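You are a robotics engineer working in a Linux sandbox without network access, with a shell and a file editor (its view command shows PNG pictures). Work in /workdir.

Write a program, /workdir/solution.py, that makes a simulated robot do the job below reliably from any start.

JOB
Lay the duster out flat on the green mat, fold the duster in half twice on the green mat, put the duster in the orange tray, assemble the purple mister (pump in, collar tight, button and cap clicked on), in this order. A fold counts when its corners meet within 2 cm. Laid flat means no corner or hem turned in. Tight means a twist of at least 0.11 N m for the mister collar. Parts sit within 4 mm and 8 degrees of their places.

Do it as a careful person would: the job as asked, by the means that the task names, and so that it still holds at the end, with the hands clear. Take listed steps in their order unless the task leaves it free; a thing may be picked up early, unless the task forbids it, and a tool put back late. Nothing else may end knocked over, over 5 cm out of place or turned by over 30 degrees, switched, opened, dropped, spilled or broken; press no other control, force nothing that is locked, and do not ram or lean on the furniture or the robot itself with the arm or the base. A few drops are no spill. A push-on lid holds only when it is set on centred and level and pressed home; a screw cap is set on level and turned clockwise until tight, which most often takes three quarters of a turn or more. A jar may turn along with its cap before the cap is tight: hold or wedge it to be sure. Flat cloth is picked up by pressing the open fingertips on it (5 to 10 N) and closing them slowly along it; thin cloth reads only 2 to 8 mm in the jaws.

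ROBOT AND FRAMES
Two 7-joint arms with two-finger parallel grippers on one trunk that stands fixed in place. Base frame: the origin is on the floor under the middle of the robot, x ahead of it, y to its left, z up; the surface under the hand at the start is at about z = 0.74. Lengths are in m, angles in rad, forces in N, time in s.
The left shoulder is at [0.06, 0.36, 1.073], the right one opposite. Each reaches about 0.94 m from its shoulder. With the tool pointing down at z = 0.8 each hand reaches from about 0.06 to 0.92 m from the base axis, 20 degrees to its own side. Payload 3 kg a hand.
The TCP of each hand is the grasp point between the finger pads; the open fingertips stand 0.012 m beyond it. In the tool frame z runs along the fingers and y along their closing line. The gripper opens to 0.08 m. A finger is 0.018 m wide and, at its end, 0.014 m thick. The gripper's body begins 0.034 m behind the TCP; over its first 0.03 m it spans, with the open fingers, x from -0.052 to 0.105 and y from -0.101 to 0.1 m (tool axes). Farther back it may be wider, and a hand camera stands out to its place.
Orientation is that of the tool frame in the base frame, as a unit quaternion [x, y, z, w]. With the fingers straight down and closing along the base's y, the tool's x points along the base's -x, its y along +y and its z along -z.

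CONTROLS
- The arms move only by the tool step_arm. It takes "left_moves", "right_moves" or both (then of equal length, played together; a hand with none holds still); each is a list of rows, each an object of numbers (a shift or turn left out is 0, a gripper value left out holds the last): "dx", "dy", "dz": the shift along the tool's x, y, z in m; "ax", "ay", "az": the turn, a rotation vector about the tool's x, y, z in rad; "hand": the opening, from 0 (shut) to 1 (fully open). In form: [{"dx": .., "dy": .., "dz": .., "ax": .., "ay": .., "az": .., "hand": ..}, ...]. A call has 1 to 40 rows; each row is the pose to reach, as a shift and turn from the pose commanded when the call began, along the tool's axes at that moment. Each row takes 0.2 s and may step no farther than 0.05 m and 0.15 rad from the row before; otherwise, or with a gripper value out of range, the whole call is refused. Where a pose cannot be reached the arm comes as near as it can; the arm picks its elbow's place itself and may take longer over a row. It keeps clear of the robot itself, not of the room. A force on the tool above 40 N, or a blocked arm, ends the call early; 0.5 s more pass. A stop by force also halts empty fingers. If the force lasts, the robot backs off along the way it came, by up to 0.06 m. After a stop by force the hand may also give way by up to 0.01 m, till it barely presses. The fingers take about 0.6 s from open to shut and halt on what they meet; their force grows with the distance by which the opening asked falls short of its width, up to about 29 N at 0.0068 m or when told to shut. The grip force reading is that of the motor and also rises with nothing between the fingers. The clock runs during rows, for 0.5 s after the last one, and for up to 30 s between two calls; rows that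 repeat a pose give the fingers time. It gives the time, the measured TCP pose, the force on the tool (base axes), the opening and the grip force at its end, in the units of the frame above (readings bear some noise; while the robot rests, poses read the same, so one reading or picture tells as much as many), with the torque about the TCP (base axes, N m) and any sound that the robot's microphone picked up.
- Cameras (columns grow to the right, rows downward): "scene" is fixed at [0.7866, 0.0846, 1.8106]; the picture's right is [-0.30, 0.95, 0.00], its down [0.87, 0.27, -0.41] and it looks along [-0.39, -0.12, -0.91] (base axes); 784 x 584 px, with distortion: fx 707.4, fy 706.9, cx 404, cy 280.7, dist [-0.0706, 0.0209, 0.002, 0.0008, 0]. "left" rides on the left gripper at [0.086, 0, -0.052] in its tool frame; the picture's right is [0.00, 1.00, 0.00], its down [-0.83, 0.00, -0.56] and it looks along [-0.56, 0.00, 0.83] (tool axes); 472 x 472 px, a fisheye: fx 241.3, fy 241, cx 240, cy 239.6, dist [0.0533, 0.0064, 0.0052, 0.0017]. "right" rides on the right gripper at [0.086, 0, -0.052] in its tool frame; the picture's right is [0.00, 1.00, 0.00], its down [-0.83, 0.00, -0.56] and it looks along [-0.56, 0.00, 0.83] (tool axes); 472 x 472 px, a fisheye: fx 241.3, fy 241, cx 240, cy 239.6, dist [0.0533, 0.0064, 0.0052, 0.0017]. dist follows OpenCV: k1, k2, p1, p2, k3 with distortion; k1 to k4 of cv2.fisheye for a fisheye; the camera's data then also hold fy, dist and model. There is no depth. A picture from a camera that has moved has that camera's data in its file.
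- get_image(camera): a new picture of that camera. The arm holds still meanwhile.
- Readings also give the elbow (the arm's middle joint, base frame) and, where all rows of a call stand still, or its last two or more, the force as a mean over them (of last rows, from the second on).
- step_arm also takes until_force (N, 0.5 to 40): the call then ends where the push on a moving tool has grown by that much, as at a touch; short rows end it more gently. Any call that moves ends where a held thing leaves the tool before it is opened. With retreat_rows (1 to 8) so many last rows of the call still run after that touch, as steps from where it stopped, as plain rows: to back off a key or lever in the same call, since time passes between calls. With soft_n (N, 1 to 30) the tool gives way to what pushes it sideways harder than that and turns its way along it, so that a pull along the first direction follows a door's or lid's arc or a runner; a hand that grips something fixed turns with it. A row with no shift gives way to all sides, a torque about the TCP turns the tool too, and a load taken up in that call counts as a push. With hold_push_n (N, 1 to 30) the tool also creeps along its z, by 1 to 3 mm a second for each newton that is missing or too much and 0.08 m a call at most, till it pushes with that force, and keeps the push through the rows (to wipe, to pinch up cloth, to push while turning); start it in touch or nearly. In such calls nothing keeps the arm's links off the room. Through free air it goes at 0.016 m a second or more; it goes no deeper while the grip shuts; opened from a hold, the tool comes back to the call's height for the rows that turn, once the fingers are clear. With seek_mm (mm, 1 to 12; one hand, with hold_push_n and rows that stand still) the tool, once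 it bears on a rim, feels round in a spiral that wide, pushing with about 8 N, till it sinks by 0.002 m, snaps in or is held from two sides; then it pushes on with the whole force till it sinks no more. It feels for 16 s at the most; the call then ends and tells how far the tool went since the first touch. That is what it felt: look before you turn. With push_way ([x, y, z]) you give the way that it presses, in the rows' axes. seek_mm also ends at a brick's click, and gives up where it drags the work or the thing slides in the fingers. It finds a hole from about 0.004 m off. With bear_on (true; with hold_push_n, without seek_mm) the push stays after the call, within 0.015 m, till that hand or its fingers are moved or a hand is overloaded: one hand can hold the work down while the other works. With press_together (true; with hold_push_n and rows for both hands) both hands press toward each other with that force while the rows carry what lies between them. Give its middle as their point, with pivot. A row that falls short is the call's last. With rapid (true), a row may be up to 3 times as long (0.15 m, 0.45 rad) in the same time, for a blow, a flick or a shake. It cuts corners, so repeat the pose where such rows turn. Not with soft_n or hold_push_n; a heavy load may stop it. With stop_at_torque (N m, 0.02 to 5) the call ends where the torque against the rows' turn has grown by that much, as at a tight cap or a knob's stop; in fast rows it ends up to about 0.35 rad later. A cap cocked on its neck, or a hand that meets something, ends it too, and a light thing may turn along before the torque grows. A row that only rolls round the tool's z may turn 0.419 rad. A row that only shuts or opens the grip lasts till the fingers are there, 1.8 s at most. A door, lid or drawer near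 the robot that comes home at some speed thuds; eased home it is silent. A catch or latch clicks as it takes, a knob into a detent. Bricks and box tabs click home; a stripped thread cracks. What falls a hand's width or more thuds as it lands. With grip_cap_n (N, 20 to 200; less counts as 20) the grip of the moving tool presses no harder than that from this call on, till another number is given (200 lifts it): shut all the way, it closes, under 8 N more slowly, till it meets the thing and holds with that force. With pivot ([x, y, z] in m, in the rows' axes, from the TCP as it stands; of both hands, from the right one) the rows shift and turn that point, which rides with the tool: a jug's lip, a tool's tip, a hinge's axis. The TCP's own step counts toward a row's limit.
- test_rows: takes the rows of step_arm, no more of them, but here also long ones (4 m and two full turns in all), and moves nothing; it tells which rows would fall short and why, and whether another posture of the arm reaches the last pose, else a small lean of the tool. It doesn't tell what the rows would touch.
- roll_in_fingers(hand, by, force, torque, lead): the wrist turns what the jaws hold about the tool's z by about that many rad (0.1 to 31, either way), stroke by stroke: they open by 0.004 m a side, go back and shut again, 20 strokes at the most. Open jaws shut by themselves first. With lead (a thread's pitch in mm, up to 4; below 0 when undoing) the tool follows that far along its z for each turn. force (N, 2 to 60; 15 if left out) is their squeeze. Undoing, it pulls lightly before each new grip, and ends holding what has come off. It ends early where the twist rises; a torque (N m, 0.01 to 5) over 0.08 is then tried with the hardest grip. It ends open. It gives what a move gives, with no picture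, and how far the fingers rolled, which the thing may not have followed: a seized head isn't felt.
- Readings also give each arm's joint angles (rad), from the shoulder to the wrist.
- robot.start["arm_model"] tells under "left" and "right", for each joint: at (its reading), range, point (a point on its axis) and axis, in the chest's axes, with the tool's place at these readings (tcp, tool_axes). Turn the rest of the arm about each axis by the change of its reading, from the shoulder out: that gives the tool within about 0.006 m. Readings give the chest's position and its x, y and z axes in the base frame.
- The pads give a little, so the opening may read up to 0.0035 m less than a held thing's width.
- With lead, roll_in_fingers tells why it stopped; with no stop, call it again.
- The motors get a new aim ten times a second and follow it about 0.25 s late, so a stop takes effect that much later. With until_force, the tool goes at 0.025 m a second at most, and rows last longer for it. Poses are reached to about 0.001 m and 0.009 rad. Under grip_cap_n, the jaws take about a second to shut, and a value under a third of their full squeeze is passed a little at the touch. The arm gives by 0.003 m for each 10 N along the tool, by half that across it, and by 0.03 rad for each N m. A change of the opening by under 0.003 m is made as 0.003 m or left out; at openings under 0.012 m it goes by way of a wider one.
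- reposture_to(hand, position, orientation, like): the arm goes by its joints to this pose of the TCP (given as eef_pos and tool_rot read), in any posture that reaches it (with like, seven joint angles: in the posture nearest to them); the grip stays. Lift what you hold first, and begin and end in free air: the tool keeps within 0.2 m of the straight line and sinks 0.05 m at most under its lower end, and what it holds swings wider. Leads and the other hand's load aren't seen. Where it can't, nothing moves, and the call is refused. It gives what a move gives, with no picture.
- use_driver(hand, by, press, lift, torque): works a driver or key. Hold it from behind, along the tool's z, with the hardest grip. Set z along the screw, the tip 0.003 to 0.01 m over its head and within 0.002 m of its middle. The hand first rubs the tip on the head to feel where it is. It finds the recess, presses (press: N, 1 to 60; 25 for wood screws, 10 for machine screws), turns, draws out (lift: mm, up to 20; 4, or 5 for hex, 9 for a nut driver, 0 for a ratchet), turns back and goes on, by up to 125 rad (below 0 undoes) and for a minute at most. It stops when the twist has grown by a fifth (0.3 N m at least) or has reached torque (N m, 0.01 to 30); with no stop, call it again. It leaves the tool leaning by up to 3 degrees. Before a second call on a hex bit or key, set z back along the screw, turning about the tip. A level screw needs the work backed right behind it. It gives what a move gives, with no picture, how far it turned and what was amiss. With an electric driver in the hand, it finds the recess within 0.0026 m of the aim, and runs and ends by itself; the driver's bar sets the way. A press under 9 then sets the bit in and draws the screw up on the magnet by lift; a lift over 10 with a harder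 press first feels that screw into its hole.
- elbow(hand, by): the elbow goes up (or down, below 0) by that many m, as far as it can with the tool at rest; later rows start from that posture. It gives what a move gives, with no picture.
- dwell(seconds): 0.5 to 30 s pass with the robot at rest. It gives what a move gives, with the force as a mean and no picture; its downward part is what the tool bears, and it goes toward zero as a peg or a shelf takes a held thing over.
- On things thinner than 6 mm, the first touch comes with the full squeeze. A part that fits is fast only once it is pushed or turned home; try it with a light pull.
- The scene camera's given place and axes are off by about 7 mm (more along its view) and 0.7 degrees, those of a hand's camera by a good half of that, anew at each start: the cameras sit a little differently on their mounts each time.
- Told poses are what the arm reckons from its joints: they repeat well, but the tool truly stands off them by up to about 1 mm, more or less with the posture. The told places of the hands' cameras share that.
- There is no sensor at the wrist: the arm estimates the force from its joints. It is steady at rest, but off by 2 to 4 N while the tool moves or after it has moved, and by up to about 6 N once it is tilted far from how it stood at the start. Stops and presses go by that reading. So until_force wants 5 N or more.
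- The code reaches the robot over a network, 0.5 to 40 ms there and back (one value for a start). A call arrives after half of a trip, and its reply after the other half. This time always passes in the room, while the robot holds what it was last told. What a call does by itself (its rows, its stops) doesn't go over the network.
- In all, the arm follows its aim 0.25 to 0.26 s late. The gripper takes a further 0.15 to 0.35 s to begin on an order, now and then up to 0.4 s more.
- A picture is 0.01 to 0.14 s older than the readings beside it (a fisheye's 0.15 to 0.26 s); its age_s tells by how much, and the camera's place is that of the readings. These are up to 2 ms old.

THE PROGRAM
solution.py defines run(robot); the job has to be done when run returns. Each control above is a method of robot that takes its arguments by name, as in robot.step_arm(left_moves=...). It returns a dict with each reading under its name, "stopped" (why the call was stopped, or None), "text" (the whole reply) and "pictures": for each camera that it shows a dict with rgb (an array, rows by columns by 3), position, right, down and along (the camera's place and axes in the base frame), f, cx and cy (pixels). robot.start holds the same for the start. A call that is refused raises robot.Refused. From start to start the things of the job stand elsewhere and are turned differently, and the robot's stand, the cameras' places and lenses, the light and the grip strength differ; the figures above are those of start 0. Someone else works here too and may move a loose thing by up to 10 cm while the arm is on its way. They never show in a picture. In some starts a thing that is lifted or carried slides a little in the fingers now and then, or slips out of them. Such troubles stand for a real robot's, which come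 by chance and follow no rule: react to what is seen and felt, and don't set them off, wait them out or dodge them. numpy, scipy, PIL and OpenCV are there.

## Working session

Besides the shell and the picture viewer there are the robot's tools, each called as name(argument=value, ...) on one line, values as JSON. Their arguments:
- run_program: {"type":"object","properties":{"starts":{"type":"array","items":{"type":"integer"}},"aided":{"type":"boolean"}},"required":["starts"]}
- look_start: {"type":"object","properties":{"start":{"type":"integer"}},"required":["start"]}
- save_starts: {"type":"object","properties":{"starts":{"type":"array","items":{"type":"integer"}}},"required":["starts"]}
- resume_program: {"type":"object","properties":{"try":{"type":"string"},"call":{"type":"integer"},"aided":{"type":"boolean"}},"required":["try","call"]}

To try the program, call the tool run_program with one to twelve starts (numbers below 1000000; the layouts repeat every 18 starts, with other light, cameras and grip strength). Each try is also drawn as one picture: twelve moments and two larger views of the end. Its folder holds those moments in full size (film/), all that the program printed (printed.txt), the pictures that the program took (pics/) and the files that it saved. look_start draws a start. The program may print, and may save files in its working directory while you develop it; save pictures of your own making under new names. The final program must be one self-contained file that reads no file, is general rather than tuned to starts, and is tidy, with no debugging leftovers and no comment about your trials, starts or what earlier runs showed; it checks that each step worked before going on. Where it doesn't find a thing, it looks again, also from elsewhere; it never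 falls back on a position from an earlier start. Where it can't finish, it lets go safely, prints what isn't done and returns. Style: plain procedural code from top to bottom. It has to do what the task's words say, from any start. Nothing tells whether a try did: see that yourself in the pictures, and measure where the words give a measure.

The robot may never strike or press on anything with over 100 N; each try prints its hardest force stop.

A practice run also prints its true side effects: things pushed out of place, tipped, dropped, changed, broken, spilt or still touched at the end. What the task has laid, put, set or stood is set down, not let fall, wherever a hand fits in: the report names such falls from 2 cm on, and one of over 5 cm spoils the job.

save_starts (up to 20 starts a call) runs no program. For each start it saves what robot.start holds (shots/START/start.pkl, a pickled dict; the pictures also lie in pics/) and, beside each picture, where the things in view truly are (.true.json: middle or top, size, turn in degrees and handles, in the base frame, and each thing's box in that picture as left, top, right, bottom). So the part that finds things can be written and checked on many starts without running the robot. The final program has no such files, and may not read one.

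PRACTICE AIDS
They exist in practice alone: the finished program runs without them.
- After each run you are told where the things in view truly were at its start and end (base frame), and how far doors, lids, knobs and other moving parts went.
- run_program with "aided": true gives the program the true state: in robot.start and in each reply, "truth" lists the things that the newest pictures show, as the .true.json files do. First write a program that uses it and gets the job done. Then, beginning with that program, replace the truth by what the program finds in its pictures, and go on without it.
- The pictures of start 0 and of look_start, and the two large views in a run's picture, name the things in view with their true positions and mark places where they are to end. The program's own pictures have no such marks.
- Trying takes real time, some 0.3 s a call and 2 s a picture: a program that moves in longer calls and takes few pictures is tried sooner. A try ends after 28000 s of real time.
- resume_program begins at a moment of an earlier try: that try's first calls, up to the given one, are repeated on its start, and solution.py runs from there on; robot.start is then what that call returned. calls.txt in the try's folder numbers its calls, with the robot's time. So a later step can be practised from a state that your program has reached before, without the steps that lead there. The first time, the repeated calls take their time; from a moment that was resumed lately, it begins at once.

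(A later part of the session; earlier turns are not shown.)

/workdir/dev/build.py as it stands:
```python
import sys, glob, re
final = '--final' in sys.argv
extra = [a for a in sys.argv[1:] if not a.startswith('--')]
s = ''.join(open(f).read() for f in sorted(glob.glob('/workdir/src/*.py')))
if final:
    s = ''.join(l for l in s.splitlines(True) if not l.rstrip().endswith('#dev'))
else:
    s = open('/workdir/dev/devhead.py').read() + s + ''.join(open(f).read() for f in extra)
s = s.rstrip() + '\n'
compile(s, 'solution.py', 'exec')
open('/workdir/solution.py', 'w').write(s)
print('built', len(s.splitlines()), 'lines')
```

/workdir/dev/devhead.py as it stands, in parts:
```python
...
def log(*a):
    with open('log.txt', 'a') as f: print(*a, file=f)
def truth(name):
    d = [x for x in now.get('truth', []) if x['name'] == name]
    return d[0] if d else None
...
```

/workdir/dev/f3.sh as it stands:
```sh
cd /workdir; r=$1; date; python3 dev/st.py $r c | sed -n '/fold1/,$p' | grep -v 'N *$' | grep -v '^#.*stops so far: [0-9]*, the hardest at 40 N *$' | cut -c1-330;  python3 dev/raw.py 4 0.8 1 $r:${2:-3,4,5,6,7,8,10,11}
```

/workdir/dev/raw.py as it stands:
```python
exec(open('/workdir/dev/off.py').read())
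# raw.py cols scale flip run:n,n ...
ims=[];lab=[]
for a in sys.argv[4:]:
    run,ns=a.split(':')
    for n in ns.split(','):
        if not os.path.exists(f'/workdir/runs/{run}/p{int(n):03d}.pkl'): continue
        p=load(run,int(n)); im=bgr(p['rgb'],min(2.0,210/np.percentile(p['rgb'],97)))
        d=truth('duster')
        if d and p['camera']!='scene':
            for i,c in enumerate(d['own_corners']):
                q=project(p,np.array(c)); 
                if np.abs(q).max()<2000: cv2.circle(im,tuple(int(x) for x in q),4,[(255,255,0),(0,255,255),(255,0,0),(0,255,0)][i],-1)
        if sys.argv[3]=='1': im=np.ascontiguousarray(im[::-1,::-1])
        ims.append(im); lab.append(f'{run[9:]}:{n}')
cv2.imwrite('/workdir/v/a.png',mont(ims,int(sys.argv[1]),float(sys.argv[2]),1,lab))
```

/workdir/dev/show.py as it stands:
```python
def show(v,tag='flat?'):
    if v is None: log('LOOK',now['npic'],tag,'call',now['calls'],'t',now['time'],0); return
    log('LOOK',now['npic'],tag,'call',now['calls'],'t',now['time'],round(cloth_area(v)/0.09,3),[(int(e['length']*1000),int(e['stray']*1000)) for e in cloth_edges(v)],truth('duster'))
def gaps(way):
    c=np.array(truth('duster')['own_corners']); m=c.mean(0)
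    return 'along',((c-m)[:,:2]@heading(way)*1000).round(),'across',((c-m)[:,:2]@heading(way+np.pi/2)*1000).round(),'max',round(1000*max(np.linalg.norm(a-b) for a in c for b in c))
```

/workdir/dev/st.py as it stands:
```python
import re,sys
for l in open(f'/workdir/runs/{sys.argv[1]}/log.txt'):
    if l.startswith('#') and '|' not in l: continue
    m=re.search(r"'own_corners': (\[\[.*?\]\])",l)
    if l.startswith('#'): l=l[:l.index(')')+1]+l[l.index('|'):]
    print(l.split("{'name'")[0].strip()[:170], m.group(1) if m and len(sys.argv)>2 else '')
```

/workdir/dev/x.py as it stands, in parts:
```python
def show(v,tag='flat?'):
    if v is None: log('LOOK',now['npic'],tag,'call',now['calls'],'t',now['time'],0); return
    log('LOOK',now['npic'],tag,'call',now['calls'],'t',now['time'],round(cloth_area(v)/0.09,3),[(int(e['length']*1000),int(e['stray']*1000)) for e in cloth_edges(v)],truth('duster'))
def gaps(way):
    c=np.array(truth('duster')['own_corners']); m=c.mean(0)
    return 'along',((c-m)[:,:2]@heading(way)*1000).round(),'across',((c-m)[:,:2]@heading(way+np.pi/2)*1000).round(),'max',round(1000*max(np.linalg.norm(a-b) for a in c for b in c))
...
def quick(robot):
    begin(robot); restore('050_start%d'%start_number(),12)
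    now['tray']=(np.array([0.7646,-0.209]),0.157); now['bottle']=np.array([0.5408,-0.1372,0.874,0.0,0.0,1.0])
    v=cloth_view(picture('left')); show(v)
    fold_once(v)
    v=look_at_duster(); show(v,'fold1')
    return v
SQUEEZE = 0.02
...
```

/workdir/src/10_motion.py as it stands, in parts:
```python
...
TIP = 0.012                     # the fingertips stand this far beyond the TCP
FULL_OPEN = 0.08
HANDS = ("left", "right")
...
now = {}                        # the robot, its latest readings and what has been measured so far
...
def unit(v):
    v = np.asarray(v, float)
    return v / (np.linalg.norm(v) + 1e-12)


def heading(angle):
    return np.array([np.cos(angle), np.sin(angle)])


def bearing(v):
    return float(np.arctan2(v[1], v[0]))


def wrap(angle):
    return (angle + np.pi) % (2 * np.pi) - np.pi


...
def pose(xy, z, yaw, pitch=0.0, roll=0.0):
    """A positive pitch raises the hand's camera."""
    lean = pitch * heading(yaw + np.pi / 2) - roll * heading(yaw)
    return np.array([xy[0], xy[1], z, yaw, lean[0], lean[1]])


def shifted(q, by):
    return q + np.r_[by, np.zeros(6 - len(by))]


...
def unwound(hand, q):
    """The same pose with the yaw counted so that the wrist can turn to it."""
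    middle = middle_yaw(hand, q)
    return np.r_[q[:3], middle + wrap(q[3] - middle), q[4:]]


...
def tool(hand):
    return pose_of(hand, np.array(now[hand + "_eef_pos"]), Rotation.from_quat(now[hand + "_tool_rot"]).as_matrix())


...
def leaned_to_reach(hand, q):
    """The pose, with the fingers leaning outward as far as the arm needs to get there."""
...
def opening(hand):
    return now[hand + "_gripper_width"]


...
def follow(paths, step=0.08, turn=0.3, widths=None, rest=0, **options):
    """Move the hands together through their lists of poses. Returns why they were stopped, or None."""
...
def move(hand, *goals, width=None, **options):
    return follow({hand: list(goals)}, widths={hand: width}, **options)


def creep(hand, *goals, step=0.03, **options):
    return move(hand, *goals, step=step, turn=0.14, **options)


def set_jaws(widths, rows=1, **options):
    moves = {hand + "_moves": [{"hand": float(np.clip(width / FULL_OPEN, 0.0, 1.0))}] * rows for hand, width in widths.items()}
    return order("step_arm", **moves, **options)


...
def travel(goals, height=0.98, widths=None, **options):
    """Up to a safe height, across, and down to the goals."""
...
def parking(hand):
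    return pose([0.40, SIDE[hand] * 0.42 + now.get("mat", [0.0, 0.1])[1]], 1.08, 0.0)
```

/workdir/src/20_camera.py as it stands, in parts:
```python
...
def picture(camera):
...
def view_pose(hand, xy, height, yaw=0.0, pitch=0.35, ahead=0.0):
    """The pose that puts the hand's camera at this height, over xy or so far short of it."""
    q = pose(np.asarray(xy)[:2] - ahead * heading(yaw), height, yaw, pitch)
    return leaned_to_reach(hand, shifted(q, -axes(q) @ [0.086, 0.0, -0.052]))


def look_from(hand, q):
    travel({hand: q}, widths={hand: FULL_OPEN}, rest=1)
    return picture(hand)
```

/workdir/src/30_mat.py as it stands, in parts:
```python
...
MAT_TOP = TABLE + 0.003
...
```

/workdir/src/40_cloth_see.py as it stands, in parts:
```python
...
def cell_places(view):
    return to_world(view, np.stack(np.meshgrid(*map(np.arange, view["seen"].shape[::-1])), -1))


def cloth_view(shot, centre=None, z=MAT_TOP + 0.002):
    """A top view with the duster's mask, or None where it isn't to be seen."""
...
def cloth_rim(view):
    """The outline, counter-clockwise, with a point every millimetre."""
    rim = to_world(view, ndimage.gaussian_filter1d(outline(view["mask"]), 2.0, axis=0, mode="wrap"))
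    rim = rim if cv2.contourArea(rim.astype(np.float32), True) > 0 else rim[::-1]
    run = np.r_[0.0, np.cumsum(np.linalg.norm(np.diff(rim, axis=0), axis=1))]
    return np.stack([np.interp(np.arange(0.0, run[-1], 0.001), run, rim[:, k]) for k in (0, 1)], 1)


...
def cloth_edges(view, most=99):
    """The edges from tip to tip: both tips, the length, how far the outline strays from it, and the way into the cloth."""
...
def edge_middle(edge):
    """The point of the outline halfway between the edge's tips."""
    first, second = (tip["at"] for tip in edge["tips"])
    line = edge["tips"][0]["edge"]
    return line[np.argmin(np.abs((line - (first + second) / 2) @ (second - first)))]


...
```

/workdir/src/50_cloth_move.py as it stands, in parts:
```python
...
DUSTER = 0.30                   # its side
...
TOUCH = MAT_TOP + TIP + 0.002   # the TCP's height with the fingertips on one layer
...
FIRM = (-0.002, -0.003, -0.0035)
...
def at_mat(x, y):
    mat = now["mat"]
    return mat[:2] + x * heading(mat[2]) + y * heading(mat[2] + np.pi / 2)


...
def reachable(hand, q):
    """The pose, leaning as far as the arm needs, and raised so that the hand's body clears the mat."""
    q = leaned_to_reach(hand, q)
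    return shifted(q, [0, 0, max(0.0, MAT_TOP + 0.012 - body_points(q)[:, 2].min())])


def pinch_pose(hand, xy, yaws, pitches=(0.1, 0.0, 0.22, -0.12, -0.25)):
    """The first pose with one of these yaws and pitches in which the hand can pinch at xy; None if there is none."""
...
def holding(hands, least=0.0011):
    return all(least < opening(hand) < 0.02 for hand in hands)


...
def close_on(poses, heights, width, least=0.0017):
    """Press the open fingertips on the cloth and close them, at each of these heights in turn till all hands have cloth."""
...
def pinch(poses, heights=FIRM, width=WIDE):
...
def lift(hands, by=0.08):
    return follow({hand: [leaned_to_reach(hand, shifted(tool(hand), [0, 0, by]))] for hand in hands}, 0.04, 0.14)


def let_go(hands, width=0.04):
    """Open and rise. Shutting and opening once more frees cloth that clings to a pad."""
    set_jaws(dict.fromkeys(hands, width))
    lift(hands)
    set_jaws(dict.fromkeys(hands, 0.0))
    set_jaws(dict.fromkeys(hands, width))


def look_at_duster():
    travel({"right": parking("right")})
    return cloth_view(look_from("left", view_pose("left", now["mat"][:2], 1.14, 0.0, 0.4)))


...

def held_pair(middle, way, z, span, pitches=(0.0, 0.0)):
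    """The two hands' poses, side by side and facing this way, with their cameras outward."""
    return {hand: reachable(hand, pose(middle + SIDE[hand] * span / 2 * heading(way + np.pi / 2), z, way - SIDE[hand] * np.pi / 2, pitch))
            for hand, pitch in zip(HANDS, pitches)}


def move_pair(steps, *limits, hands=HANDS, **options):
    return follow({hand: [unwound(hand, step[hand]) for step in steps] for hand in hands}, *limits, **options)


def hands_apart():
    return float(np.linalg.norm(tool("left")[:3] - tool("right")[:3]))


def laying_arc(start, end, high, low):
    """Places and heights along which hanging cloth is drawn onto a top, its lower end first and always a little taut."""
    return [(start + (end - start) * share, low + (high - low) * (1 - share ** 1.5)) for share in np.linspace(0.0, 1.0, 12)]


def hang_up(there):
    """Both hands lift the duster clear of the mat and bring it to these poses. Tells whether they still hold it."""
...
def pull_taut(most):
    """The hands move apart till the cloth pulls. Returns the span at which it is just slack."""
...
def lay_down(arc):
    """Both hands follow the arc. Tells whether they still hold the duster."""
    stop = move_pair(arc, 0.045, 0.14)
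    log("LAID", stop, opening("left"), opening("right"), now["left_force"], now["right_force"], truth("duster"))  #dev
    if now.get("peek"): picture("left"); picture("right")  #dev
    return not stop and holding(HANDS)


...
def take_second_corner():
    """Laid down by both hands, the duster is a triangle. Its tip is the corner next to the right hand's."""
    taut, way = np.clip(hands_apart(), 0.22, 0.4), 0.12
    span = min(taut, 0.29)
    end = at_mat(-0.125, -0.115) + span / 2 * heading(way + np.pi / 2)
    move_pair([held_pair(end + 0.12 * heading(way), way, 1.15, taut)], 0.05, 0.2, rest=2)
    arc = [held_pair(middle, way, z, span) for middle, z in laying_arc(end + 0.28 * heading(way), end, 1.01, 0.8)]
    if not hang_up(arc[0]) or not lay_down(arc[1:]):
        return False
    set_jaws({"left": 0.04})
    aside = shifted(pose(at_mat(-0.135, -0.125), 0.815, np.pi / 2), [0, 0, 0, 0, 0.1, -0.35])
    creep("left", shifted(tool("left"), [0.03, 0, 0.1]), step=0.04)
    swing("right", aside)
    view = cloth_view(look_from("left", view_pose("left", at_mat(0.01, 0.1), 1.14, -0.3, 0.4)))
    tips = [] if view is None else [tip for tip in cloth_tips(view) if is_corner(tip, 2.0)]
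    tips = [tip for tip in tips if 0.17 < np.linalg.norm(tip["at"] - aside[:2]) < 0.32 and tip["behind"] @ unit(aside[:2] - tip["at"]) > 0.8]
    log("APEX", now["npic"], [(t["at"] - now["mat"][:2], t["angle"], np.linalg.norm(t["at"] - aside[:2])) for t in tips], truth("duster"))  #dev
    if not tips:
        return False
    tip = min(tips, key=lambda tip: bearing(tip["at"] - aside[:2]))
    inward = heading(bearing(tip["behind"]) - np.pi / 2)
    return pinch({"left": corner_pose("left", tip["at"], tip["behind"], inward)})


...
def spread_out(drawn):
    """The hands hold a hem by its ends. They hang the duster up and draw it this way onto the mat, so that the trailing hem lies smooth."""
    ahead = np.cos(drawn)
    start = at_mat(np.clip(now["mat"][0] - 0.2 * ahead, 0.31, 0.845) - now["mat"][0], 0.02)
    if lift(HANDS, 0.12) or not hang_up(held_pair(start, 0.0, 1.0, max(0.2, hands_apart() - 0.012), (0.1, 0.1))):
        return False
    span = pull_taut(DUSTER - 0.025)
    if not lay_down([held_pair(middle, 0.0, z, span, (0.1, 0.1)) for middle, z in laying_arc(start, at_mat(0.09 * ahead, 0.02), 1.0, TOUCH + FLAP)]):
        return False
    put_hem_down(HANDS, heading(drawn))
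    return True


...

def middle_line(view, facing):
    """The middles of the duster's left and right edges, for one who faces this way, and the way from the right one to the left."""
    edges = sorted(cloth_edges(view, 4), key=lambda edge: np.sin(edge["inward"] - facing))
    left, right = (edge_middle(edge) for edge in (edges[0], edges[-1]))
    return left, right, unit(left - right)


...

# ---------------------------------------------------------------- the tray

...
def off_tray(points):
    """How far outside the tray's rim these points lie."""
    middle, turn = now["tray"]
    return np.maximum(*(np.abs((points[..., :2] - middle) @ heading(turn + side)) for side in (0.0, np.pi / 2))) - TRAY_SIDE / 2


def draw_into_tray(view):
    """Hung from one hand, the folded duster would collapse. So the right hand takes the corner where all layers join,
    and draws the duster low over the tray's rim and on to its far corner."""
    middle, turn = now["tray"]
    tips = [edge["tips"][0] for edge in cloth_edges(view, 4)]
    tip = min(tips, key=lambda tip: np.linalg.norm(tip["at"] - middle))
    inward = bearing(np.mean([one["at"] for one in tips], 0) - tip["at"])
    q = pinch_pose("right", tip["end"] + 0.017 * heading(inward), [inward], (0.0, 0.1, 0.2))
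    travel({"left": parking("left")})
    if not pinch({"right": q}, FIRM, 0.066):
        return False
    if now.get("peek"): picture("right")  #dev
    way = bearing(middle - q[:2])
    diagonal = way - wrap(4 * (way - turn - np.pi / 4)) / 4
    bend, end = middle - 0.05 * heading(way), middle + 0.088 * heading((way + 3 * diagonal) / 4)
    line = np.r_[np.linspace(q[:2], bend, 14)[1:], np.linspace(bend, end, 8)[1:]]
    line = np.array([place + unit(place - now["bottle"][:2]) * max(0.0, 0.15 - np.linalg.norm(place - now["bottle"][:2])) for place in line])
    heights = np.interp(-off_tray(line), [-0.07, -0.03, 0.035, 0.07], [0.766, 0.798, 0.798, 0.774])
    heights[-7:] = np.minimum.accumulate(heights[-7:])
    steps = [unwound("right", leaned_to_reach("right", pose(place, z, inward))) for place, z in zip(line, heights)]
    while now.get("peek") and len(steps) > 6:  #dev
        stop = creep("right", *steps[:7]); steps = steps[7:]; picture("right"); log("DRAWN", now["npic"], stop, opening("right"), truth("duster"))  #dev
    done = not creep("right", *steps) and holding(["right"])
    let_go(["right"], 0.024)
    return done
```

```bash
cd /workdir
sed -n '1,/^SQUEEZE/p' dev/e36.py > dev/e38.py; cat >> dev/e38.py <<'E'
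def outer_corner(view, spot, outward):
    """Where the outermost edges of the layers meet, near this spot. The corner points this way."""
    if view is None:
        return None
    places = cell_places(view)[view["mask"]] - spot
    ways = np.array([heading(outward - np.pi / 4), heading(outward + np.pi / 4)])
    places = places[np.linalg.norm(places, axis=1) < 0.07] @ ways.T
    if len(places) < 300:
        return None
    reach = np.percentile(places, 99.7, axis=0)
    log("CORNER", now["npic"], spot, spot + reach @ ways, truth("duster"))
    return spot + reach @ ways
def held_corners(place, z, way, span, trail):
    """The left hand's pose at this place, and the right one's beside it, farther along the cloth in the direction trail."""
    beside = place - span * heading(way + np.pi / 2) + 0.02 * np.cos(trail) * heading(way)
    return {"left": reachable("left", pose(place, z, way - 0.95, -0.25)),
            "right": reachable("right", pose(beside, z + 0.02 * np.sin(trail), way + np.pi / 2, -0.35))}
def fold_again(view):
    edge = max(cloth_edges(view, 4), key=lambda edge: np.cos(edge["inward"] + np.pi / 4))
    facing, (opened_tip, closed_tip) = edge["inward"], edge["tips"]
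    ahead, aside = heading(facing), heading(facing + np.pi / 2)
    left = unwound("left", pose(opened_tip["at"] + SQUEEZE * heading(facing - np.pi / 4), TOUCH - 0.001, facing - 0.83, 0.02))
    right = unwound("right", pose(closed_tip["at"] + 0.016 * ahead + 0.013 * aside, TOUCH + 0.0015, facing + np.pi / 2, -0.46))
    travel({"left": shifted(left, [0, 0, 0.04]), "right": shifted(right, np.r_[-0.1 * aside, 0.03])}, widths={"left": 0.072, "right": 0.042}, rest=1)
    log("COME", creep("right", shifted(right, [0, 0, 0.02]), shifted(right, [0, 0, 0.01])), creep("left", shifted(left, [0, 0, 0.012])))
    if not close_on({"left": left, "right": right}, FIRM, 0.06):
        return False
    picture("left"); log("NECK", now["npic"], tool("left")[:3], tool("right")[:3], truth("duster"))
    follow({"left": [unwound("left", pose(left[:2], TOUCH + 0.03, facing - 0.9, -0.15))], "right": [shifted(right, [0, 0, 0.008])]}, 0.02, 0.1)
    middle = at_mat(np.clip(now["tray"][0][0] - now["mat"][0] - 0.17, -0.03, 0.05), -0.02)
    way = bearing(now["tray"][0] - middle) + np.pi / 4
    ahead, side = heading(way), middle + 0.065 * heading(way + np.pi / 2)
    span, hang = (tool("left") - tool("right"))[:2] @ aside, MAT_TOP + TIP + DUSTER - 0.02
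    steps = [held_corners(tool("left")[:2] + by * heading(facing), z, facing, span, -np.pi / 2) for by, z in ((0.03, TOUCH + 0.1), (0.1, hang - 0.05))]
    if move_pair(steps + [held_corners(side - 0.13 * ahead, hang + 0.03, way, span, -np.pi / 2)], 0.04, 0.14, rest=2):
        return False
    pull_taut(hands_apart() + 0.02)
    span = (tool("left") - tool("right"))[:2] @ heading(way + np.pi / 2) - 0.004
    picture("left"); log("HANGS", now["npic"], span, opening("left"), opening("right"), truth("duster"))
    arc = laying_arc(side - 0.13 * ahead, side + 0.145 * ahead, hang, TOUCH + 0.095)
    arc = [held_corners(place, z, way, span, trail) for (place, z), trail in zip(arc, np.linspace(-1.6, -2.4, 12))]
    if not lay_down(arc + [held_corners(side + 0.075 * ahead, TOUCH + 0.11, way, span, -np.pi / 2)]):
        return False
    tip = outer_corner(cloth_view(picture("left")), middle + 0.075 * (heading(way + np.pi / 2) - ahead), way + 0.75 * np.pi)
    if tip is None:
        return False
    start, end = tool("left")[:2], tip + 0.021 * ahead - 0.014 * heading(way + np.pi / 2)
    arc = [held_corners(start + (end - start) * share, TOUCH + 0.007 + 0.103 * (1 - share ** 1.3), way, span, (share - 1) * np.pi / 2) for share in np.linspace(0.1, 1.0, 10)]
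    if not lay_down(arc):
        return False
    log("SET", now["npic"], tool("left")[:2], *gaps(way), truth("duster"))
    set_jaws({"left": 0.05, "right": 0.05})
    follow({hand: [shifted(tool(hand), [0, 0, 0.05]), shifted(tool(hand), np.r_[(hand == "right") * -0.12 * heading(way + np.pi / 2), 0.08])] for hand in HANDS}, 0.04, 0.14)
    out = way + 0.75 * np.pi
    tip = outer_corner(cloth_view(picture("left")), tip, out)
    log("FOLDED", now["npic"], *gaps(way), truth("duster"))
    q = unwound("left", pose(tip - 0.027 * heading(out), TOUCH - 0.001, out + np.pi, 0.02))
    move("left", shifted(q, [0, 0, 0.04]), width=0.08, rest=1)
    creep("left", shifted(q, [0, 0, 0.012]))
    if not close_on({"left": q}, FIRM, 0.08):
        return False
    picture("left"); log("KNECK", now["npic"], *gaps(way), truth("duster"))
    creep("left", shifted(q, np.r_[0.01 * heading(out), 0.03]), shifted(q, np.r_[0.03 * heading(out), 0.05]), shifted(q, np.r_[0.06 * heading(out), 0.05]))
    picture("left"); log("KUP", now["npic"], *gaps(way), truth("duster"))
    creep("left", shifted(q, np.r_[0.085 * heading(out), 0.005]))
    set_jaws({"left": 0.07})
    lift(["left"])
    picture("left"); log("KDOWN", now["npic"], *gaps(way), truth("duster"))
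    return True
def run(robot):
    v=quick(robot); now['peek']=0
    if not fold_again(v):
        log('RESULT MISS fold2'); picture('left'); return
    v=look_at_duster(); show(v,'fold2')
    log('RESULT fold2',now['npic'],'call',now['calls'],*gaps(bearing(now['tray'][0]-now['mat'][:2])+np.pi/4))
E
cat dev/show.py dev/mh.py dev/e38.py > dev/x.py; python3 dev/build.py dev/x.py
```

```text
built 1928 lines
```

resume_program(try="050_start9", call=153, aided=true)

```text
start 9: the program ran to its end; ended at 312 s after 62 calls; force stops 3, the hardest at 40 N; side effects: none; picture: runs/077_start9/film.png
truly, at the start (base frame, m): duster middle [0.632, 0.084, 0.76], its own corners [[0.596, 0.028, 0.744], [0.551, 0.072, 0.774], [0.686, 0.109, 0.744], [0.741, 0.04, 0.744]], 24% lying open; green mat top [0.625, 0.118, 0.743], turned 90.0 degrees; duster tray top [0.766, -0.209, 0.744], turned -81.0 degrees; mister pump middle [0.559, -0.285, 0.817], turned -90.0 degrees; mister collar middle [0.422, -0.099, 0.752], turned 136.0 degrees; spray button middle [0.459, -0.221, 0.756], turned 178.0 degrees; mister cap middle [0.508, -0.305, 0.762], turned -110.0 degrees; salt pot middle [0.555, -0.375, 0.767], turned 90.0 degrees; turmeric pot middle [0.475, -0.375, 0.767], turned 90.0 degrees; coriander pot middle [0.635, -0.375, 0.767], turned 90.0 degrees; pepper pot middle [0.555, -0.457, 0.767], turned 90.0 degrees; cardamom pot middle [0.475, -0.457, 0.767], turned 90.0 degrees; mister bottle middle [0.54, -0.138, 0.81], turned -90.0 degrees; chilli pot middle [0.635, -0.457, 0.767], turned 90.0 degrees; mister board middle [0.525, -0.2, 0.786], turned -90.0 degrees; cumin pot middle [0.715, -0.375, 0.767], turned 90.0 degrees
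truly, at the end (base frame, m): duster middle [0.553, 0.153, 0.753], its own corners [[0.531, 0.096, 0.744], [0.503, 0.27, 0.744], [0.497, 0.258, 0.752], [0.598, 0.199, 0.754]], 36% lying open; green mat top [0.625, 0.118, 0.743], turned 90.0 degrees; duster tray top [0.766, -0.209, 0.744], turned -81.0 degrees; mister pump middle [0.559, -0.285, 0.817], turned -90.0 degrees; mister collar middle [0.422, -0.099, 0.752], turned 136.0 degrees; spray button middle [0.459, -0.221, 0.756], turned 178.0 degrees; mister cap middle [0.508, -0.305, 0.762], turned -110.0 degrees; turmeric pot middle [0.475, -0.375, 0.767], turned 90.0 degrees; mister bottle middle [0.54, -0.138, 0.81], turned -90.0 degrees; salt pot middle [0.555, -0.375, 0.767], turned 90.0 degrees; cardamom pot middle [0.475, -0.457, 0.767], turned 90.0 degrees; mister board middle [0.525, -0.2, 0.786], turned -90.0 degrees; pepper pot middle [0.555, -0.457, 0.767], turned 90.0 degrees; coriander pot middle [0.635, -0.375, 0.767], turned 90.0 degrees; blue tape gun middle [0.618, 0.384, 0.769], turned 0.0 degrees; chilli pot middle [0.635, -0.457, 0.767], turned 90.0 degrees
truly, parts that move: brown carton right wall turns from 90 (shut) to 0 (open) degrees: 2 at the start, 2 to 2 on the way, 2 at the end; brown carton right top flap turns from 90 (shut) to 0 (open) degrees: -0 at the start, -0 to -0 on the way, -0 at the end; brown carton right bottom flap turns from 90 (shut) to 0 (open) degrees: -0 at the start, -0 to -0 on the way, -0 at the end; brown carton back wall turns from 90 (shut) to 0 (open) degrees: 178 at the start, 178 to 178 on the way, 178 at the end; brown carton back bottom flap turns from 90 (shut) to 0 (open) degrees: 0 at the start, 0 to 0 on the way, 0 at the end; brown carton back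 top flap turns from 90 (shut) to 0 (open) degrees: 0 at the start, 0 to 0 on the way, 0 at the end
```

```bash
cd /workdir; bash dev/f3.sh 077_start9 3,4,5,6,7,8,9,10
```

```text
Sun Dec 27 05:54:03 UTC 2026
LOOK 2 fold1 call 22 t 264.1 0.519 [(153, 3), (305, 3), (152, 3), (305, 3)] [[0.761, 0.068, 0.748], [0.759, 0.064, 0.748], [0.55, 0.276, 0.744], [0.551, 0.274, 0.749]]
COME None None 
#29 t=275.1 (10s)| stops so far: 1, the hardest at 40 N stopped in row 1 (left hand): the force on the tool passed its limit at 40 N (the readings are from after the stop 
#30 t=276.1 (7s)| stops so far: 2, the hardest at 40 N stopped in row 2 (left hand): the force on the tool passed its limit at 40 N (the readings are from after the stop) 
PINCH -0.002 [('left', 0.7552, 0.0038, 2.6), ('right', 0.7601, 0.0034, 0.7)] 
NECK 3 [0.5493 0.2591 0.7552] [0.463  0.1698 0.7601] [[0.748, 0.069, 0.748], [0.75, 0.065, 0.749], [0.549, 0.264, 0.753], [0.55, 0.26, 0.757]]
#36 t=283.4 (10s)| stops so far: 2, the hardest at 40 N stopped in row 4 (left hand): the force on the tool changed by as much as was asked; the commanded pose now lies o 
TAUT 0.1263 0.1383 [-0.4, -0.6, -0.1] [-0.7, 1.6, 0.1] 0.0024 0.0032 
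HANGS 4 0.13277208856975117 0.0024 0.0032 [[0.494, 0.072, 0.744], [0.53, 0.175, 0.787], [0.492, 0.192, 1.066], [0.494, 0.185, 1.006]]
LAID None 0.0024 0.003 [0.4, 0.4, 0.1] [-0.7, -1.2, -0.8] [[0.532, 0.097, 0.744], [0.547, 0.195, 0.744], [0.686, 0.131, 0.869], [0.714, 0.082, 0.768]]
CORNER 5 [0.54314358 0.19111075] [0.52568418 0.21507266] [[0.532, 0.097, 0.744], [0.547, 0.195, 0.744], [0.687, 0.131, 0.869], [0.714, 0.082, 0.768]]
LAID None 0.0024 0.003 [0.6, 0.4, 1.5] [-1.0, 0.4, -0.4] [[0.532, 0.097, 0.744], [0.547, 0.196, 0.744], [0.546, 0.187, 0.765], [0.624, 0.126, 0.753]]
SET 5 [0.5425 0.1969] along [-14. -27. -25.  66.] across [-61.  39.  30.  -7.] max 104 [[0.532, 0.097, 0.744], [0.547, 0.196, 0.744], [0.546, 0.187, 0.765], [0.624, 0.126, 0.753]]
CORNER 6 [0.52568418 0.21507266] [0.53137671 0.2139643 ] [[0.532, 0.097, 0.744], [0.547, 0.196, 0.744], [0.534, 0.188, 0.752], [0.631, 0.124, 0.752]]
FOLDED 6 along [-13. -26. -36.  75.] across [-60.  39.  28.  -7.] max 116 [[0.532, 0.097, 0.744], [0.547, 0.196, 0.744], [0.534, 0.188, 0.752], [0.631, 0.124, 0.752]]
#47 t=298.2 (12s)| stops so far: 3, the hardest at 40 N stopped in row 1 (left hand): the force on the tool passed its limit at 40 N (the readings are from after the stop 
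PINCH -0.002 [('left', 0.7551, 0.004, 0.3)] 
KNECK 7 along [-14. -36. -24.  74.] across [-61.  38.  29.  -7.] max 120 [[0.532, 0.097, 0.745], [0.538, 0.199, 0.751], [0.547, 0.187, 0.764], [0.632, 0.125, 0.753]]
KUP 8 along [ 18. -45. -33.  60.] across [-96.  47.  38.  11.] max 166 [[0.531, 0.097, 0.744], [0.51, 0.251, 0.802], [0.519, 0.239, 0.816], [0.601, 0.188, 0.766]]
KDOWN 9 along [ 29. -46. -48.  65.] across [-106.   54.   40.   12.] max 176 [[0.531, 0.096, 0.744], [0.503, 0.27, 0.744], [0.497, 0.258, 0.752], [0.598, 0.199, 0.754]]
LOOK 10 fold2 call 62 t 312.4 0.372 [(189, 9), (144, 4), (260, 117)] [[0.531, 0.096, 0.744], [0.503, 0.27, 0.744], [0.497, 0.258, 0.752], [0.598, 0.199, 0.754]]
RESULT fold2 10 call 62 along [ 40. -51. -52.  64.] across [-102.   49.   35.   18.] max 176 
```

View /workdir/v/a.png

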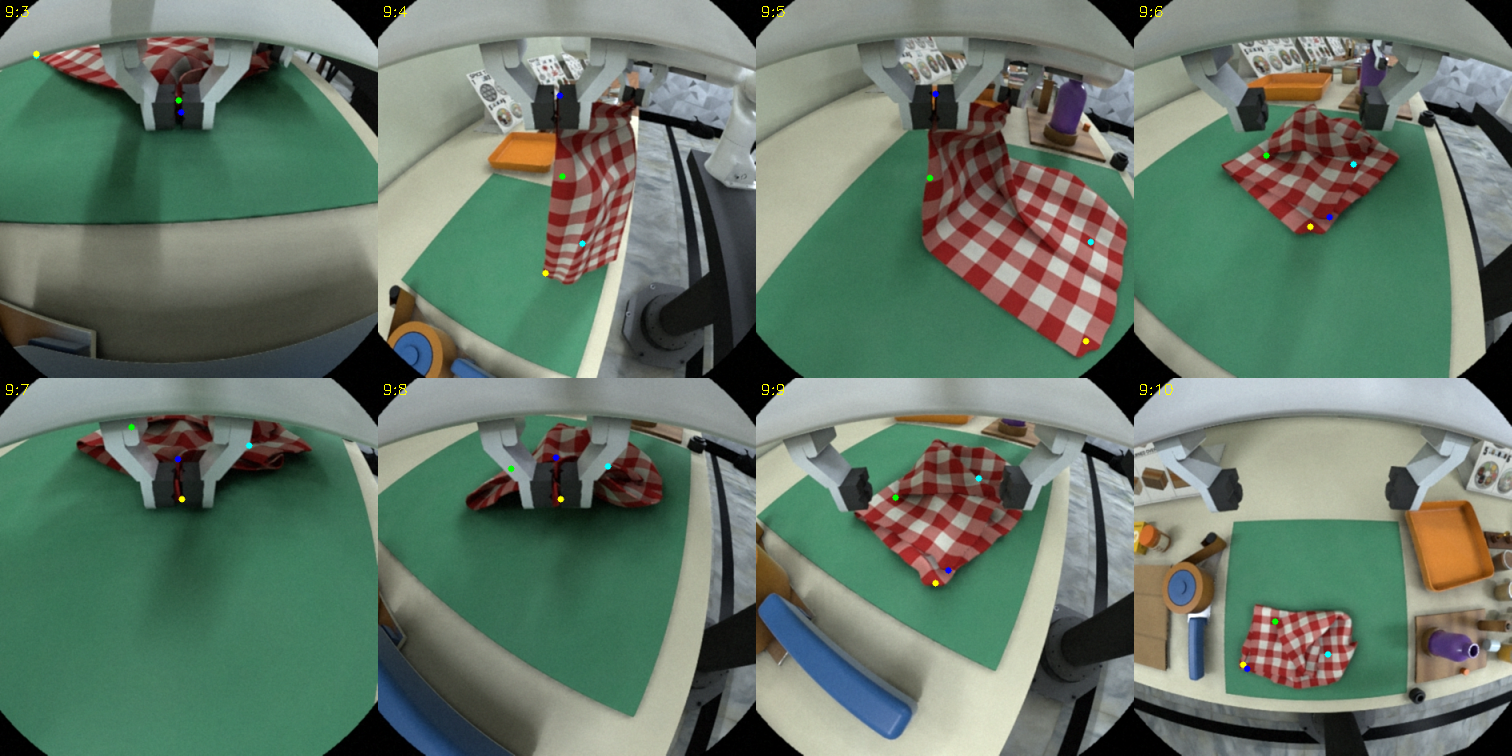

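```bash
cd /workdir; cp src/50_cloth_move.py dev/old50e.py; python3 - <<'E'
s=open('src/50_cloth_move.py').read()
a=s.index('def middle_line('); b=s.index('# ---------------------------------------------------------------- the tray')
new='''# ---------------------------------------------------------------- folding

LENGTHWISE = np.pi / 3          # the way along the duster once it is folded


def fold_once(view):
    """The hands lift the middle line till the halves hang together, and draw them onto the mat."""
    edges = sorted(cloth_edges(view, 4), key=lambda edge: np.sin(edge["inward"]))
    left, right = edge_middle(edges[0]), edge_middle(edges[-1])
    across = unit(left - right)
    if not pinch({"left": pinch_pose("left", left - 0.017 * across, [bearing(-across)]),
                  "right": pinch_pose("right", right + 0.017 * across, [bearing(across)])}, FIRM, 0.045):
        return False
    hang, span, way = MAT_TOP + TIP + DUSTER / 2 - 0.014, hands_apart() - 0.004, LENGTHWISE - np.pi / 2
    if move_pair([held_pair((left + right) / 2, bearing(across) - np.pi / 2, hang + 0.025, span)], 0.04, 0.14):
        return False
    span = pull_taut(span + 0.024) + 0.003
    end = at_mat(-0.005, 0.015) - (DUSTER / 4 - 0.022) * heading(way)
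    arc = [held_pair(place, way, z, span) for place, z in laying_arc(end + 0.165 * heading(way), end, hang, TOUCH + 0.006)]
    if not hang_up(arc[0]) or not lay_down(arc[1:]):
        return False
    let_go(HANDS, 0.03)
    return True


def outer_corner(view, spot, outward):
    """Where the outermost edges of the layers meet near this spot, at a corner that points this way. None where there is no cloth."""
    if view is None:
        return None
    ways = np.array([heading(outward - np.pi / 4), heading(outward + np.pi / 4)])
    places = cell_places(view)[view["mask"]] - spot
    places = places[np.linalg.norm(places, axis=1) < 0.07] @ ways.T
    log("CORNER", now["npic"], spot, len(places) and spot + np.percentile(places, 99.7, axis=0) @ ways, truth("duster"))  #dev
    return spot + np.percentile(places, 99.7, axis=0) @ ways if len(places) > 300 else None


def squeeze_pose(tip, outward, pitch=0.0):
    """A pinch takes only the layer that it touches. The right fingertips stand on the mat on both sides of a corner, to take them all."""
    return unwound("right", pose(tip - 0.026 * heading(outward), TOUCH, outward + np.pi, pitch))


def held_end(place, z, way, span, trail):
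    """The right hand's pose at this place, and the left one's beside it, a little farther along the cloth in the direction trail."""
    right = pose(place, z, way + 0.95, -0.25)
    left = pose(place + span * heading(way + np.pi / 2) + 0.012 * np.cos(trail) * heading(way), z + 0.012 * np.sin(trail), way - np.pi / 2, -0.35)
    lean = leaned_to_reach("right", right) - right
    return {"left": reachable("left", left + lean), "right": reachable("right", right + lean)}


def fold_again(view):
    """The hands hang the duster up by one end, draw its lower half onto the mat, and come back to lay their end on the other one."""
    edge = max(cloth_edges(view, 4), key=lambda edge: np.cos(edge["inward"] - LENGTHWISE))
    way, (closed_tip, open_tip) = edge["inward"], edge["tips"]
    ahead, aside = heading(way), heading(way + np.pi / 2)
    right = squeeze_pose(open_tip["at"], way - 0.75 * np.pi, -0.1)
    left = unwound("left", pose(closed_tip["at"] + 0.016 * ahead - 0.012 * aside, TOUCH + 0.0015, way - np.pi / 2, -0.46))
    if travel({"right": shifted(right, [0, 0, 0.04]), "left": shifted(left, np.r_[0.1 * aside, 0.03])}, widths={"right": FULL_OPEN, "left": 0.042}, rest=1):
        return False
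    if creep("left", shifted(left, [0, 0, 0.02]), shifted(left, [0, 0, 0.01])) or creep("right", shifted(right, [0, 0, 0.012])):
        return False
    if not close_on({"left": left, "right": right}, FIRM, 0.06):
        return False
    if now.get("peek"): picture("right"); log("NECK", now["npic"], tool("left") - left, tool("right") - right, truth("duster"))  #dev
    follow({"right": [unwound("right", pose(right[:2], TOUCH + 0.025, way + 0.9, -0.2))], "left": [shifted(left, [0, 0, 0.008])]}, 0.02, 0.1)
    span, hang = (left - right)[:2] @ aside, MAT_TOP + TIP + DUSTER - 0.025
    steps = [held_end(right[:2] + by * ahead, z, way, span, -np.pi / 2) for by, z in ((0.03, TOUCH + 0.1), (0.08, hang - 0.05))]
    way, corner = LENGTHWISE, at_mat(np.clip(0.6 - now["mat"][0], -0.04, 0.02), -0.125)
    ahead, aside = heading(way), heading(way + np.pi / 2)
    side = corner + 0.016 * aside
    if move_pair(steps + [held_end(side - 0.035 * ahead, hang + 0.035, way, span, -np.pi / 2)], 0.04, 0.14, rest=2):
        return False
    if now.get("peek"): picture("right"); log("HANGS", now["npic"], span, opening("left"), opening("right"), truth("duster"))  #dev
    arc = laying_arc(side - 0.035 * ahead, side + 0.195 * ahead, hang, TOUCH + 0.11)
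    arc = [held_end(place, z, way, span, trail) for (place, z), trail in zip(arc, np.linspace(-1.6, -2.2, 12))]
    if not lay_down(arc + [held_end(side + 0.145 * ahead, TOUCH + 0.11, way, span, -np.pi / 2)]):
        return False
    corner = outer_corner(cloth_view(picture("right")), corner, way - 0.75 * np.pi)
    if corner is None:
        return False
    start, end = tool("right")[:2], corner + 0.024 * ahead + 0.018 * aside
    if not lay_down([held_end(start + (end - start) * share, TOUCH + 0.007 + 0.103 * (1 - share ** 1.3), way, span, (share - 1) * np.pi / 2)
                     for share in np.linspace(0.1, 1.0, 10)]):
        return False
    if now.get("peek"): picture("right"); log("SET", now["npic"], tool("right")[:2], *gaps(way), truth("duster"))  #dev
    set_jaws({"left": 0.05, "right": 0.06})
    follow({"left": [shifted(tool("left"), [0, 0, 0.05]), shifted(tool("left"), np.r_[0.13 * aside, 0.1])],
            "right": [shifted(tool("right"), [0, 0, 0.055]), shifted(tool("right"), [0, 0, 0.1])]}, 0.04, 0.14)
    return True


def even_corners(tip, outward):
    """The right hand gathers the four corners and draws the duster a little way, so that the layers settle evenly behind them."""
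    q = squeeze_pose(tip, outward)
    if not pinch({"right": q}, FIRM, FULL_OPEN):
        return False
    if now.get("peek"): picture("right"); log("KNECK", now["npic"], *gaps(LENGTHWISE), truth("duster"))  #dev
    way = heading(outward + 0.4)
    creep("right", *[shifted(q, np.r_[by * way, up]) for by, up in ((0.008, 0.03), (0.03, 0.05), (0.055, 0.004))])
    set_jaws({"right": 0.06})
    lift(["right"], 0.1)
    return True


'''
s=s[:a]+new+s[b:]
s=s.replace('def held_pair(middle, way, z, span, pitches=(0.0, 0.0)):','def held_pair(middle, way, z, span, pitch=0.1):')
s=s.replace('''            for hand, pitch in zip(HANDS, pitches)}''','''            for hand in HANDS}''')
s=s.replace(', (0.1, 0.1))',')')
s=s.replace('way, 1.15, taut)]','way, 1.15, taut, 0.0)]').replace('arc = [held_pair(middle, way, z, span) for middle, z in laying_arc(end + 0.28','arc = [held_pair(middle, way, z, span, 0.0) for middle, z in laying_arc(end + 0.28')
a=s.index('def draw_into_tray(')
s=s[:a]+'''def draw_into_tray(tip, outward):
    """Hung from one hand, the folded duster would collapse. So the right hand takes its four corners together,
    and draws it low over the tray's rim and on to the tray's far corner."""
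    middle, turn = now["tray"]
    q = squeeze_pose(tip, outward)
    travel({"left": parking("left")})
    if not pinch({"right": q}, FIRM, FULL_OPEN):
        return False
    if now.get("peek"): picture("right"); log("TNECK", now["npic"], *gaps(LENGTHWISE), truth("duster"))  #dev
    way = bearing(middle - q[:2])
    diagonal = way - wrap(4 * (way - turn - np.pi / 4)) / 4
    bend, end = middle - 0.05 * heading(way), middle + 0.084 * heading((way + 3 * diagonal) / 4)
    line = np.r_[np.linspace(q[:2], bend, 14)[1:], np.linspace(bend, end, 8)[1:]]
    line = np.array([place + unit(place - now["bottle"][:2]) * max(0.0, 0.15 - np.linalg.norm(place - now["bottle"][:2])) for place in line])
    heights = np.interp(-off_tray(line), [-0.07, -0.03, 0.035, 0.07], [0.766, 0.798, 0.798, 0.768])
    heights[-7:] = np.minimum.accumulate(heights[-7:])
    yaws = np.linspace(outward, outward + wrap((way + 3 * diagonal) / 4 - outward), len(line)) + np.pi
    steps = [unwound("right", leaned_to_reach("right", pose(place, z, yaw))) for place, z, yaw in zip(line, heights, yaws)]
    while now.get("peek") and len(steps) > 7:  #dev
        stop = creep("right", *steps[:7]); steps = steps[7:]; picture("right"); log("DRAWN", now["npic"], stop, opening("right"), *gaps(0), truth("duster"))  #dev
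    done = not creep("right", *steps) and holding(["right"])
    set_jaws({"right": 0.036})
    lift(["right"])
    return done
'''
open('src/50_cloth_move.py','w').write(s)
E
grep -n "held_pair" src/50_cloth_move.py | cut -c1-170
sed -n '1,/^    return v/p' dev/e36.py > dev/e39.py; cat >> dev/e39.py <<'E'
def open_corner(view):
    tips=[e['tips'][0] for e in cloth_edges(view,4)]
    m=np.mean([t['at'] for t in tips],0)
    t=max(tips,key=lambda t:(t['at']-m)@heading(LENGTHWISE-0.75*np.pi))
    box=cv2.minAreaRect((cloth_rim(view)*1000).astype(np.float32))
    out=bearing(t['at']-m); out=out+wrap(4*(np.radians(box[2])+np.pi/4-out))/4
    return outer_corner(view,t['at'],out),out
def run(robot):
    v=quick(robot); now['peek']=1
    if not fold_again(v):
        log('RESULT MISS fold2'); picture('left'); picture('right'); return
    v=look_at_duster(); show(v,'fold2')
    log('RESULT fold2',now['npic'],'call',now['calls'],*gaps(LENGTHWISE))
    if gaps(0)[-1]>50: return
    travel({'left':parking('left')})
    even_corners(*open_corner(v))
    v=look_at_duster(); show(v,'even')
    log('RESULT even',now['npic'],'call',now['calls'],*gaps(LENGTHWISE))
    if gaps(0)[-1]>50: return
    if not draw_into_tray(*open_corner(v)): log('RESULT MISS carry')
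    p=look_from('right',view_pose('right',now['tray'][0],1.0,0.0,0.4,0.03)); log('RESULT tray',now['npic'],*gaps(0),truth('duster'))
E
cat dev/show.py dev/mh.py dev/e39.py > dev/x.py; python3 dev/build.py dev/x.py
```

```text
162:def held_pair(middle, way, z, span, pitch=0.1):
278:    move_pair([held_pair(end + 0.12 * heading(way), way, 1.15, taut, 0.0)], 0.05, 0.2, rest=2)
279:    arc = [held_pair(middle, way, z, span, 0.0) for middle, z in laying_arc(end + 0.28 * heading(way), end, 1.01, 0.8)]
327:    if lift(HANDS, 0.12) or not hang_up(held_pair(start, 0.0, 1.0, max(0.2, hands_apart() - 0.012))):
330:    if not lay_down([held_pair(middle, 0.0, z, span) for middle, z in laying_arc(start, at_mat(0.09 * ahead, 0.02), 1.0, TOUCH + FLAP)]):
390:    if move_pair([held_pair((left + right) / 2, bearing(across) - np.pi / 2, hang + 0.025, span)], 0.04, 0.14):
394:    arc = [held_pair(place, way, z, span) for place, z in laying_arc(end + 0.165 * heading(way), end, hang, TOUCH + 0.006)]
built 1919 lines
```

resume_program(try="050_start9", call=153, aided=true)

```text
start 9: the program ran to its end; ended at 367 s after 94 calls; force stops 4, the hardest at 40 N; side effects: none; picture: runs/078_start9/film.png
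truly, at the start (base frame, m): duster middle [0.632, 0.084, 0.76], its own corners [[0.596, 0.028, 0.744], [0.551, 0.072, 0.774], [0.686, 0.109, 0.744], [0.741, 0.04, 0.744]], 24% lying open; green mat top [0.625, 0.118, 0.743], turned 90.0 degrees; duster tray top [0.766, -0.209, 0.744], turned -81.0 degrees; mister pump middle [0.559, -0.285, 0.817], turned -90.0 degrees; mister collar middle [0.422, -0.099, 0.752], turned 136.0 degrees; spray button middle [0.459, -0.221, 0.756], turned 178.0 degrees; mister cap middle [0.508, -0.305, 0.762], turned -110.0 degrees; salt pot middle [0.555, -0.375, 0.767], turned 90.0 degrees; turmeric pot middle [0.475, -0.375, 0.767], turned 90.0 degrees; coriander pot middle [0.635, -0.375, 0.767], turned 90.0 degrees; pepper pot middle [0.555, -0.457, 0.767], turned 90.0 degrees; cardamom pot middle [0.475, -0.457, 0.767], turned 90.0 degrees; mister bottle middle [0.54, -0.138, 0.81], turned -90.0 degrees; chilli pot middle [0.635, -0.457, 0.767], turned 90.0 degrees; mister board middle [0.525, -0.2, 0.786], turned -90.0 degrees; cumin pot middle [0.715, -0.375, 0.767], turned 90.0 degrees
truly, at the end (base frame, m): duster middle [0.779, -0.202, 0.755], its own corners [[0.834, -0.272, 0.774], [0.82, -0.276, 0.763], [0.831, -0.288, 0.76], [0.838, -0.264, 0.745]], 22% lying open; green mat top [0.625, 0.118, 0.743], turned 90.0 degrees; duster tray top [0.766, -0.209, 0.744], turned -81.0 degrees; mister pump middle [0.559, -0.285, 0.817], turned -90.0 degrees; mister collar middle [0.422, -0.099, 0.752], turned 136.0 degrees; spray button middle [0.459, -0.221, 0.756], turned 178.0 degrees; mister cap middle [0.508, -0.305, 0.762], turned -110.0 degrees; orange tray middle [0.766, -0.209, 0.757], turned -81.0 degrees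; spice spoon middle [0.786, -0.38, 0.779], turned -90.0 degrees; cumin pot middle [0.715, -0.375, 0.767], turned 90.0 degrees; spoon rest middle [0.785, -0.415, 0.753], turned -90.0 degrees; coriander pot middle [0.635, -0.375, 0.767], turned 90.0 degrees; spice spoon middle [0.786, -0.45, 0.779], turned -90.0 degrees; mister bottle middle [0.54, -0.138, 0.81], turned -90.0 degrees; mister board middle [0.525, -0.2, 0.786], turned -90.0 degrees; salt pot middle [0.555, -0.375, 0.767], turned 90.0 degrees
truly, parts that move: brown carton right wall turns from 90 (shut) to 0 (open) degrees: 2 at the start, 2 to 2 on the way, 2 at the end; brown carton right top flap turns from 90 (shut) to 0 (open) degrees: -0 at the start, -0 to -0 on the way, -0 at the end; brown carton right bottom flap turns from 90 (shut) to 0 (open) degrees: -0 at the start, -0 to -0 on the way, -0 at the end; brown carton back wall turns from 90 (shut) to 0 (open) degrees: 178 at the start, 178 to 178 on the way, 178 at the end; brown carton back top flap turns from 90 (shut) to 0 (open) degrees: 0 at the start, 0 to 0 on the way, 0 at the end; brown carton back bottom flap turns from 90 (shut) to 0 (open) degrees: 0 at the start, 0 to 0 on the way, 0 at the end; brown carton front bottom flap turns from 90 (shut) to 0 (open) degrees: 0 at the start, 0 to 0 on the way, 0 at the end; brown carton left bottom flap turns from 90 (shut) to 0 (open) degrees: 0 at the start, 0 to 0 on the way, 0 at the end
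```

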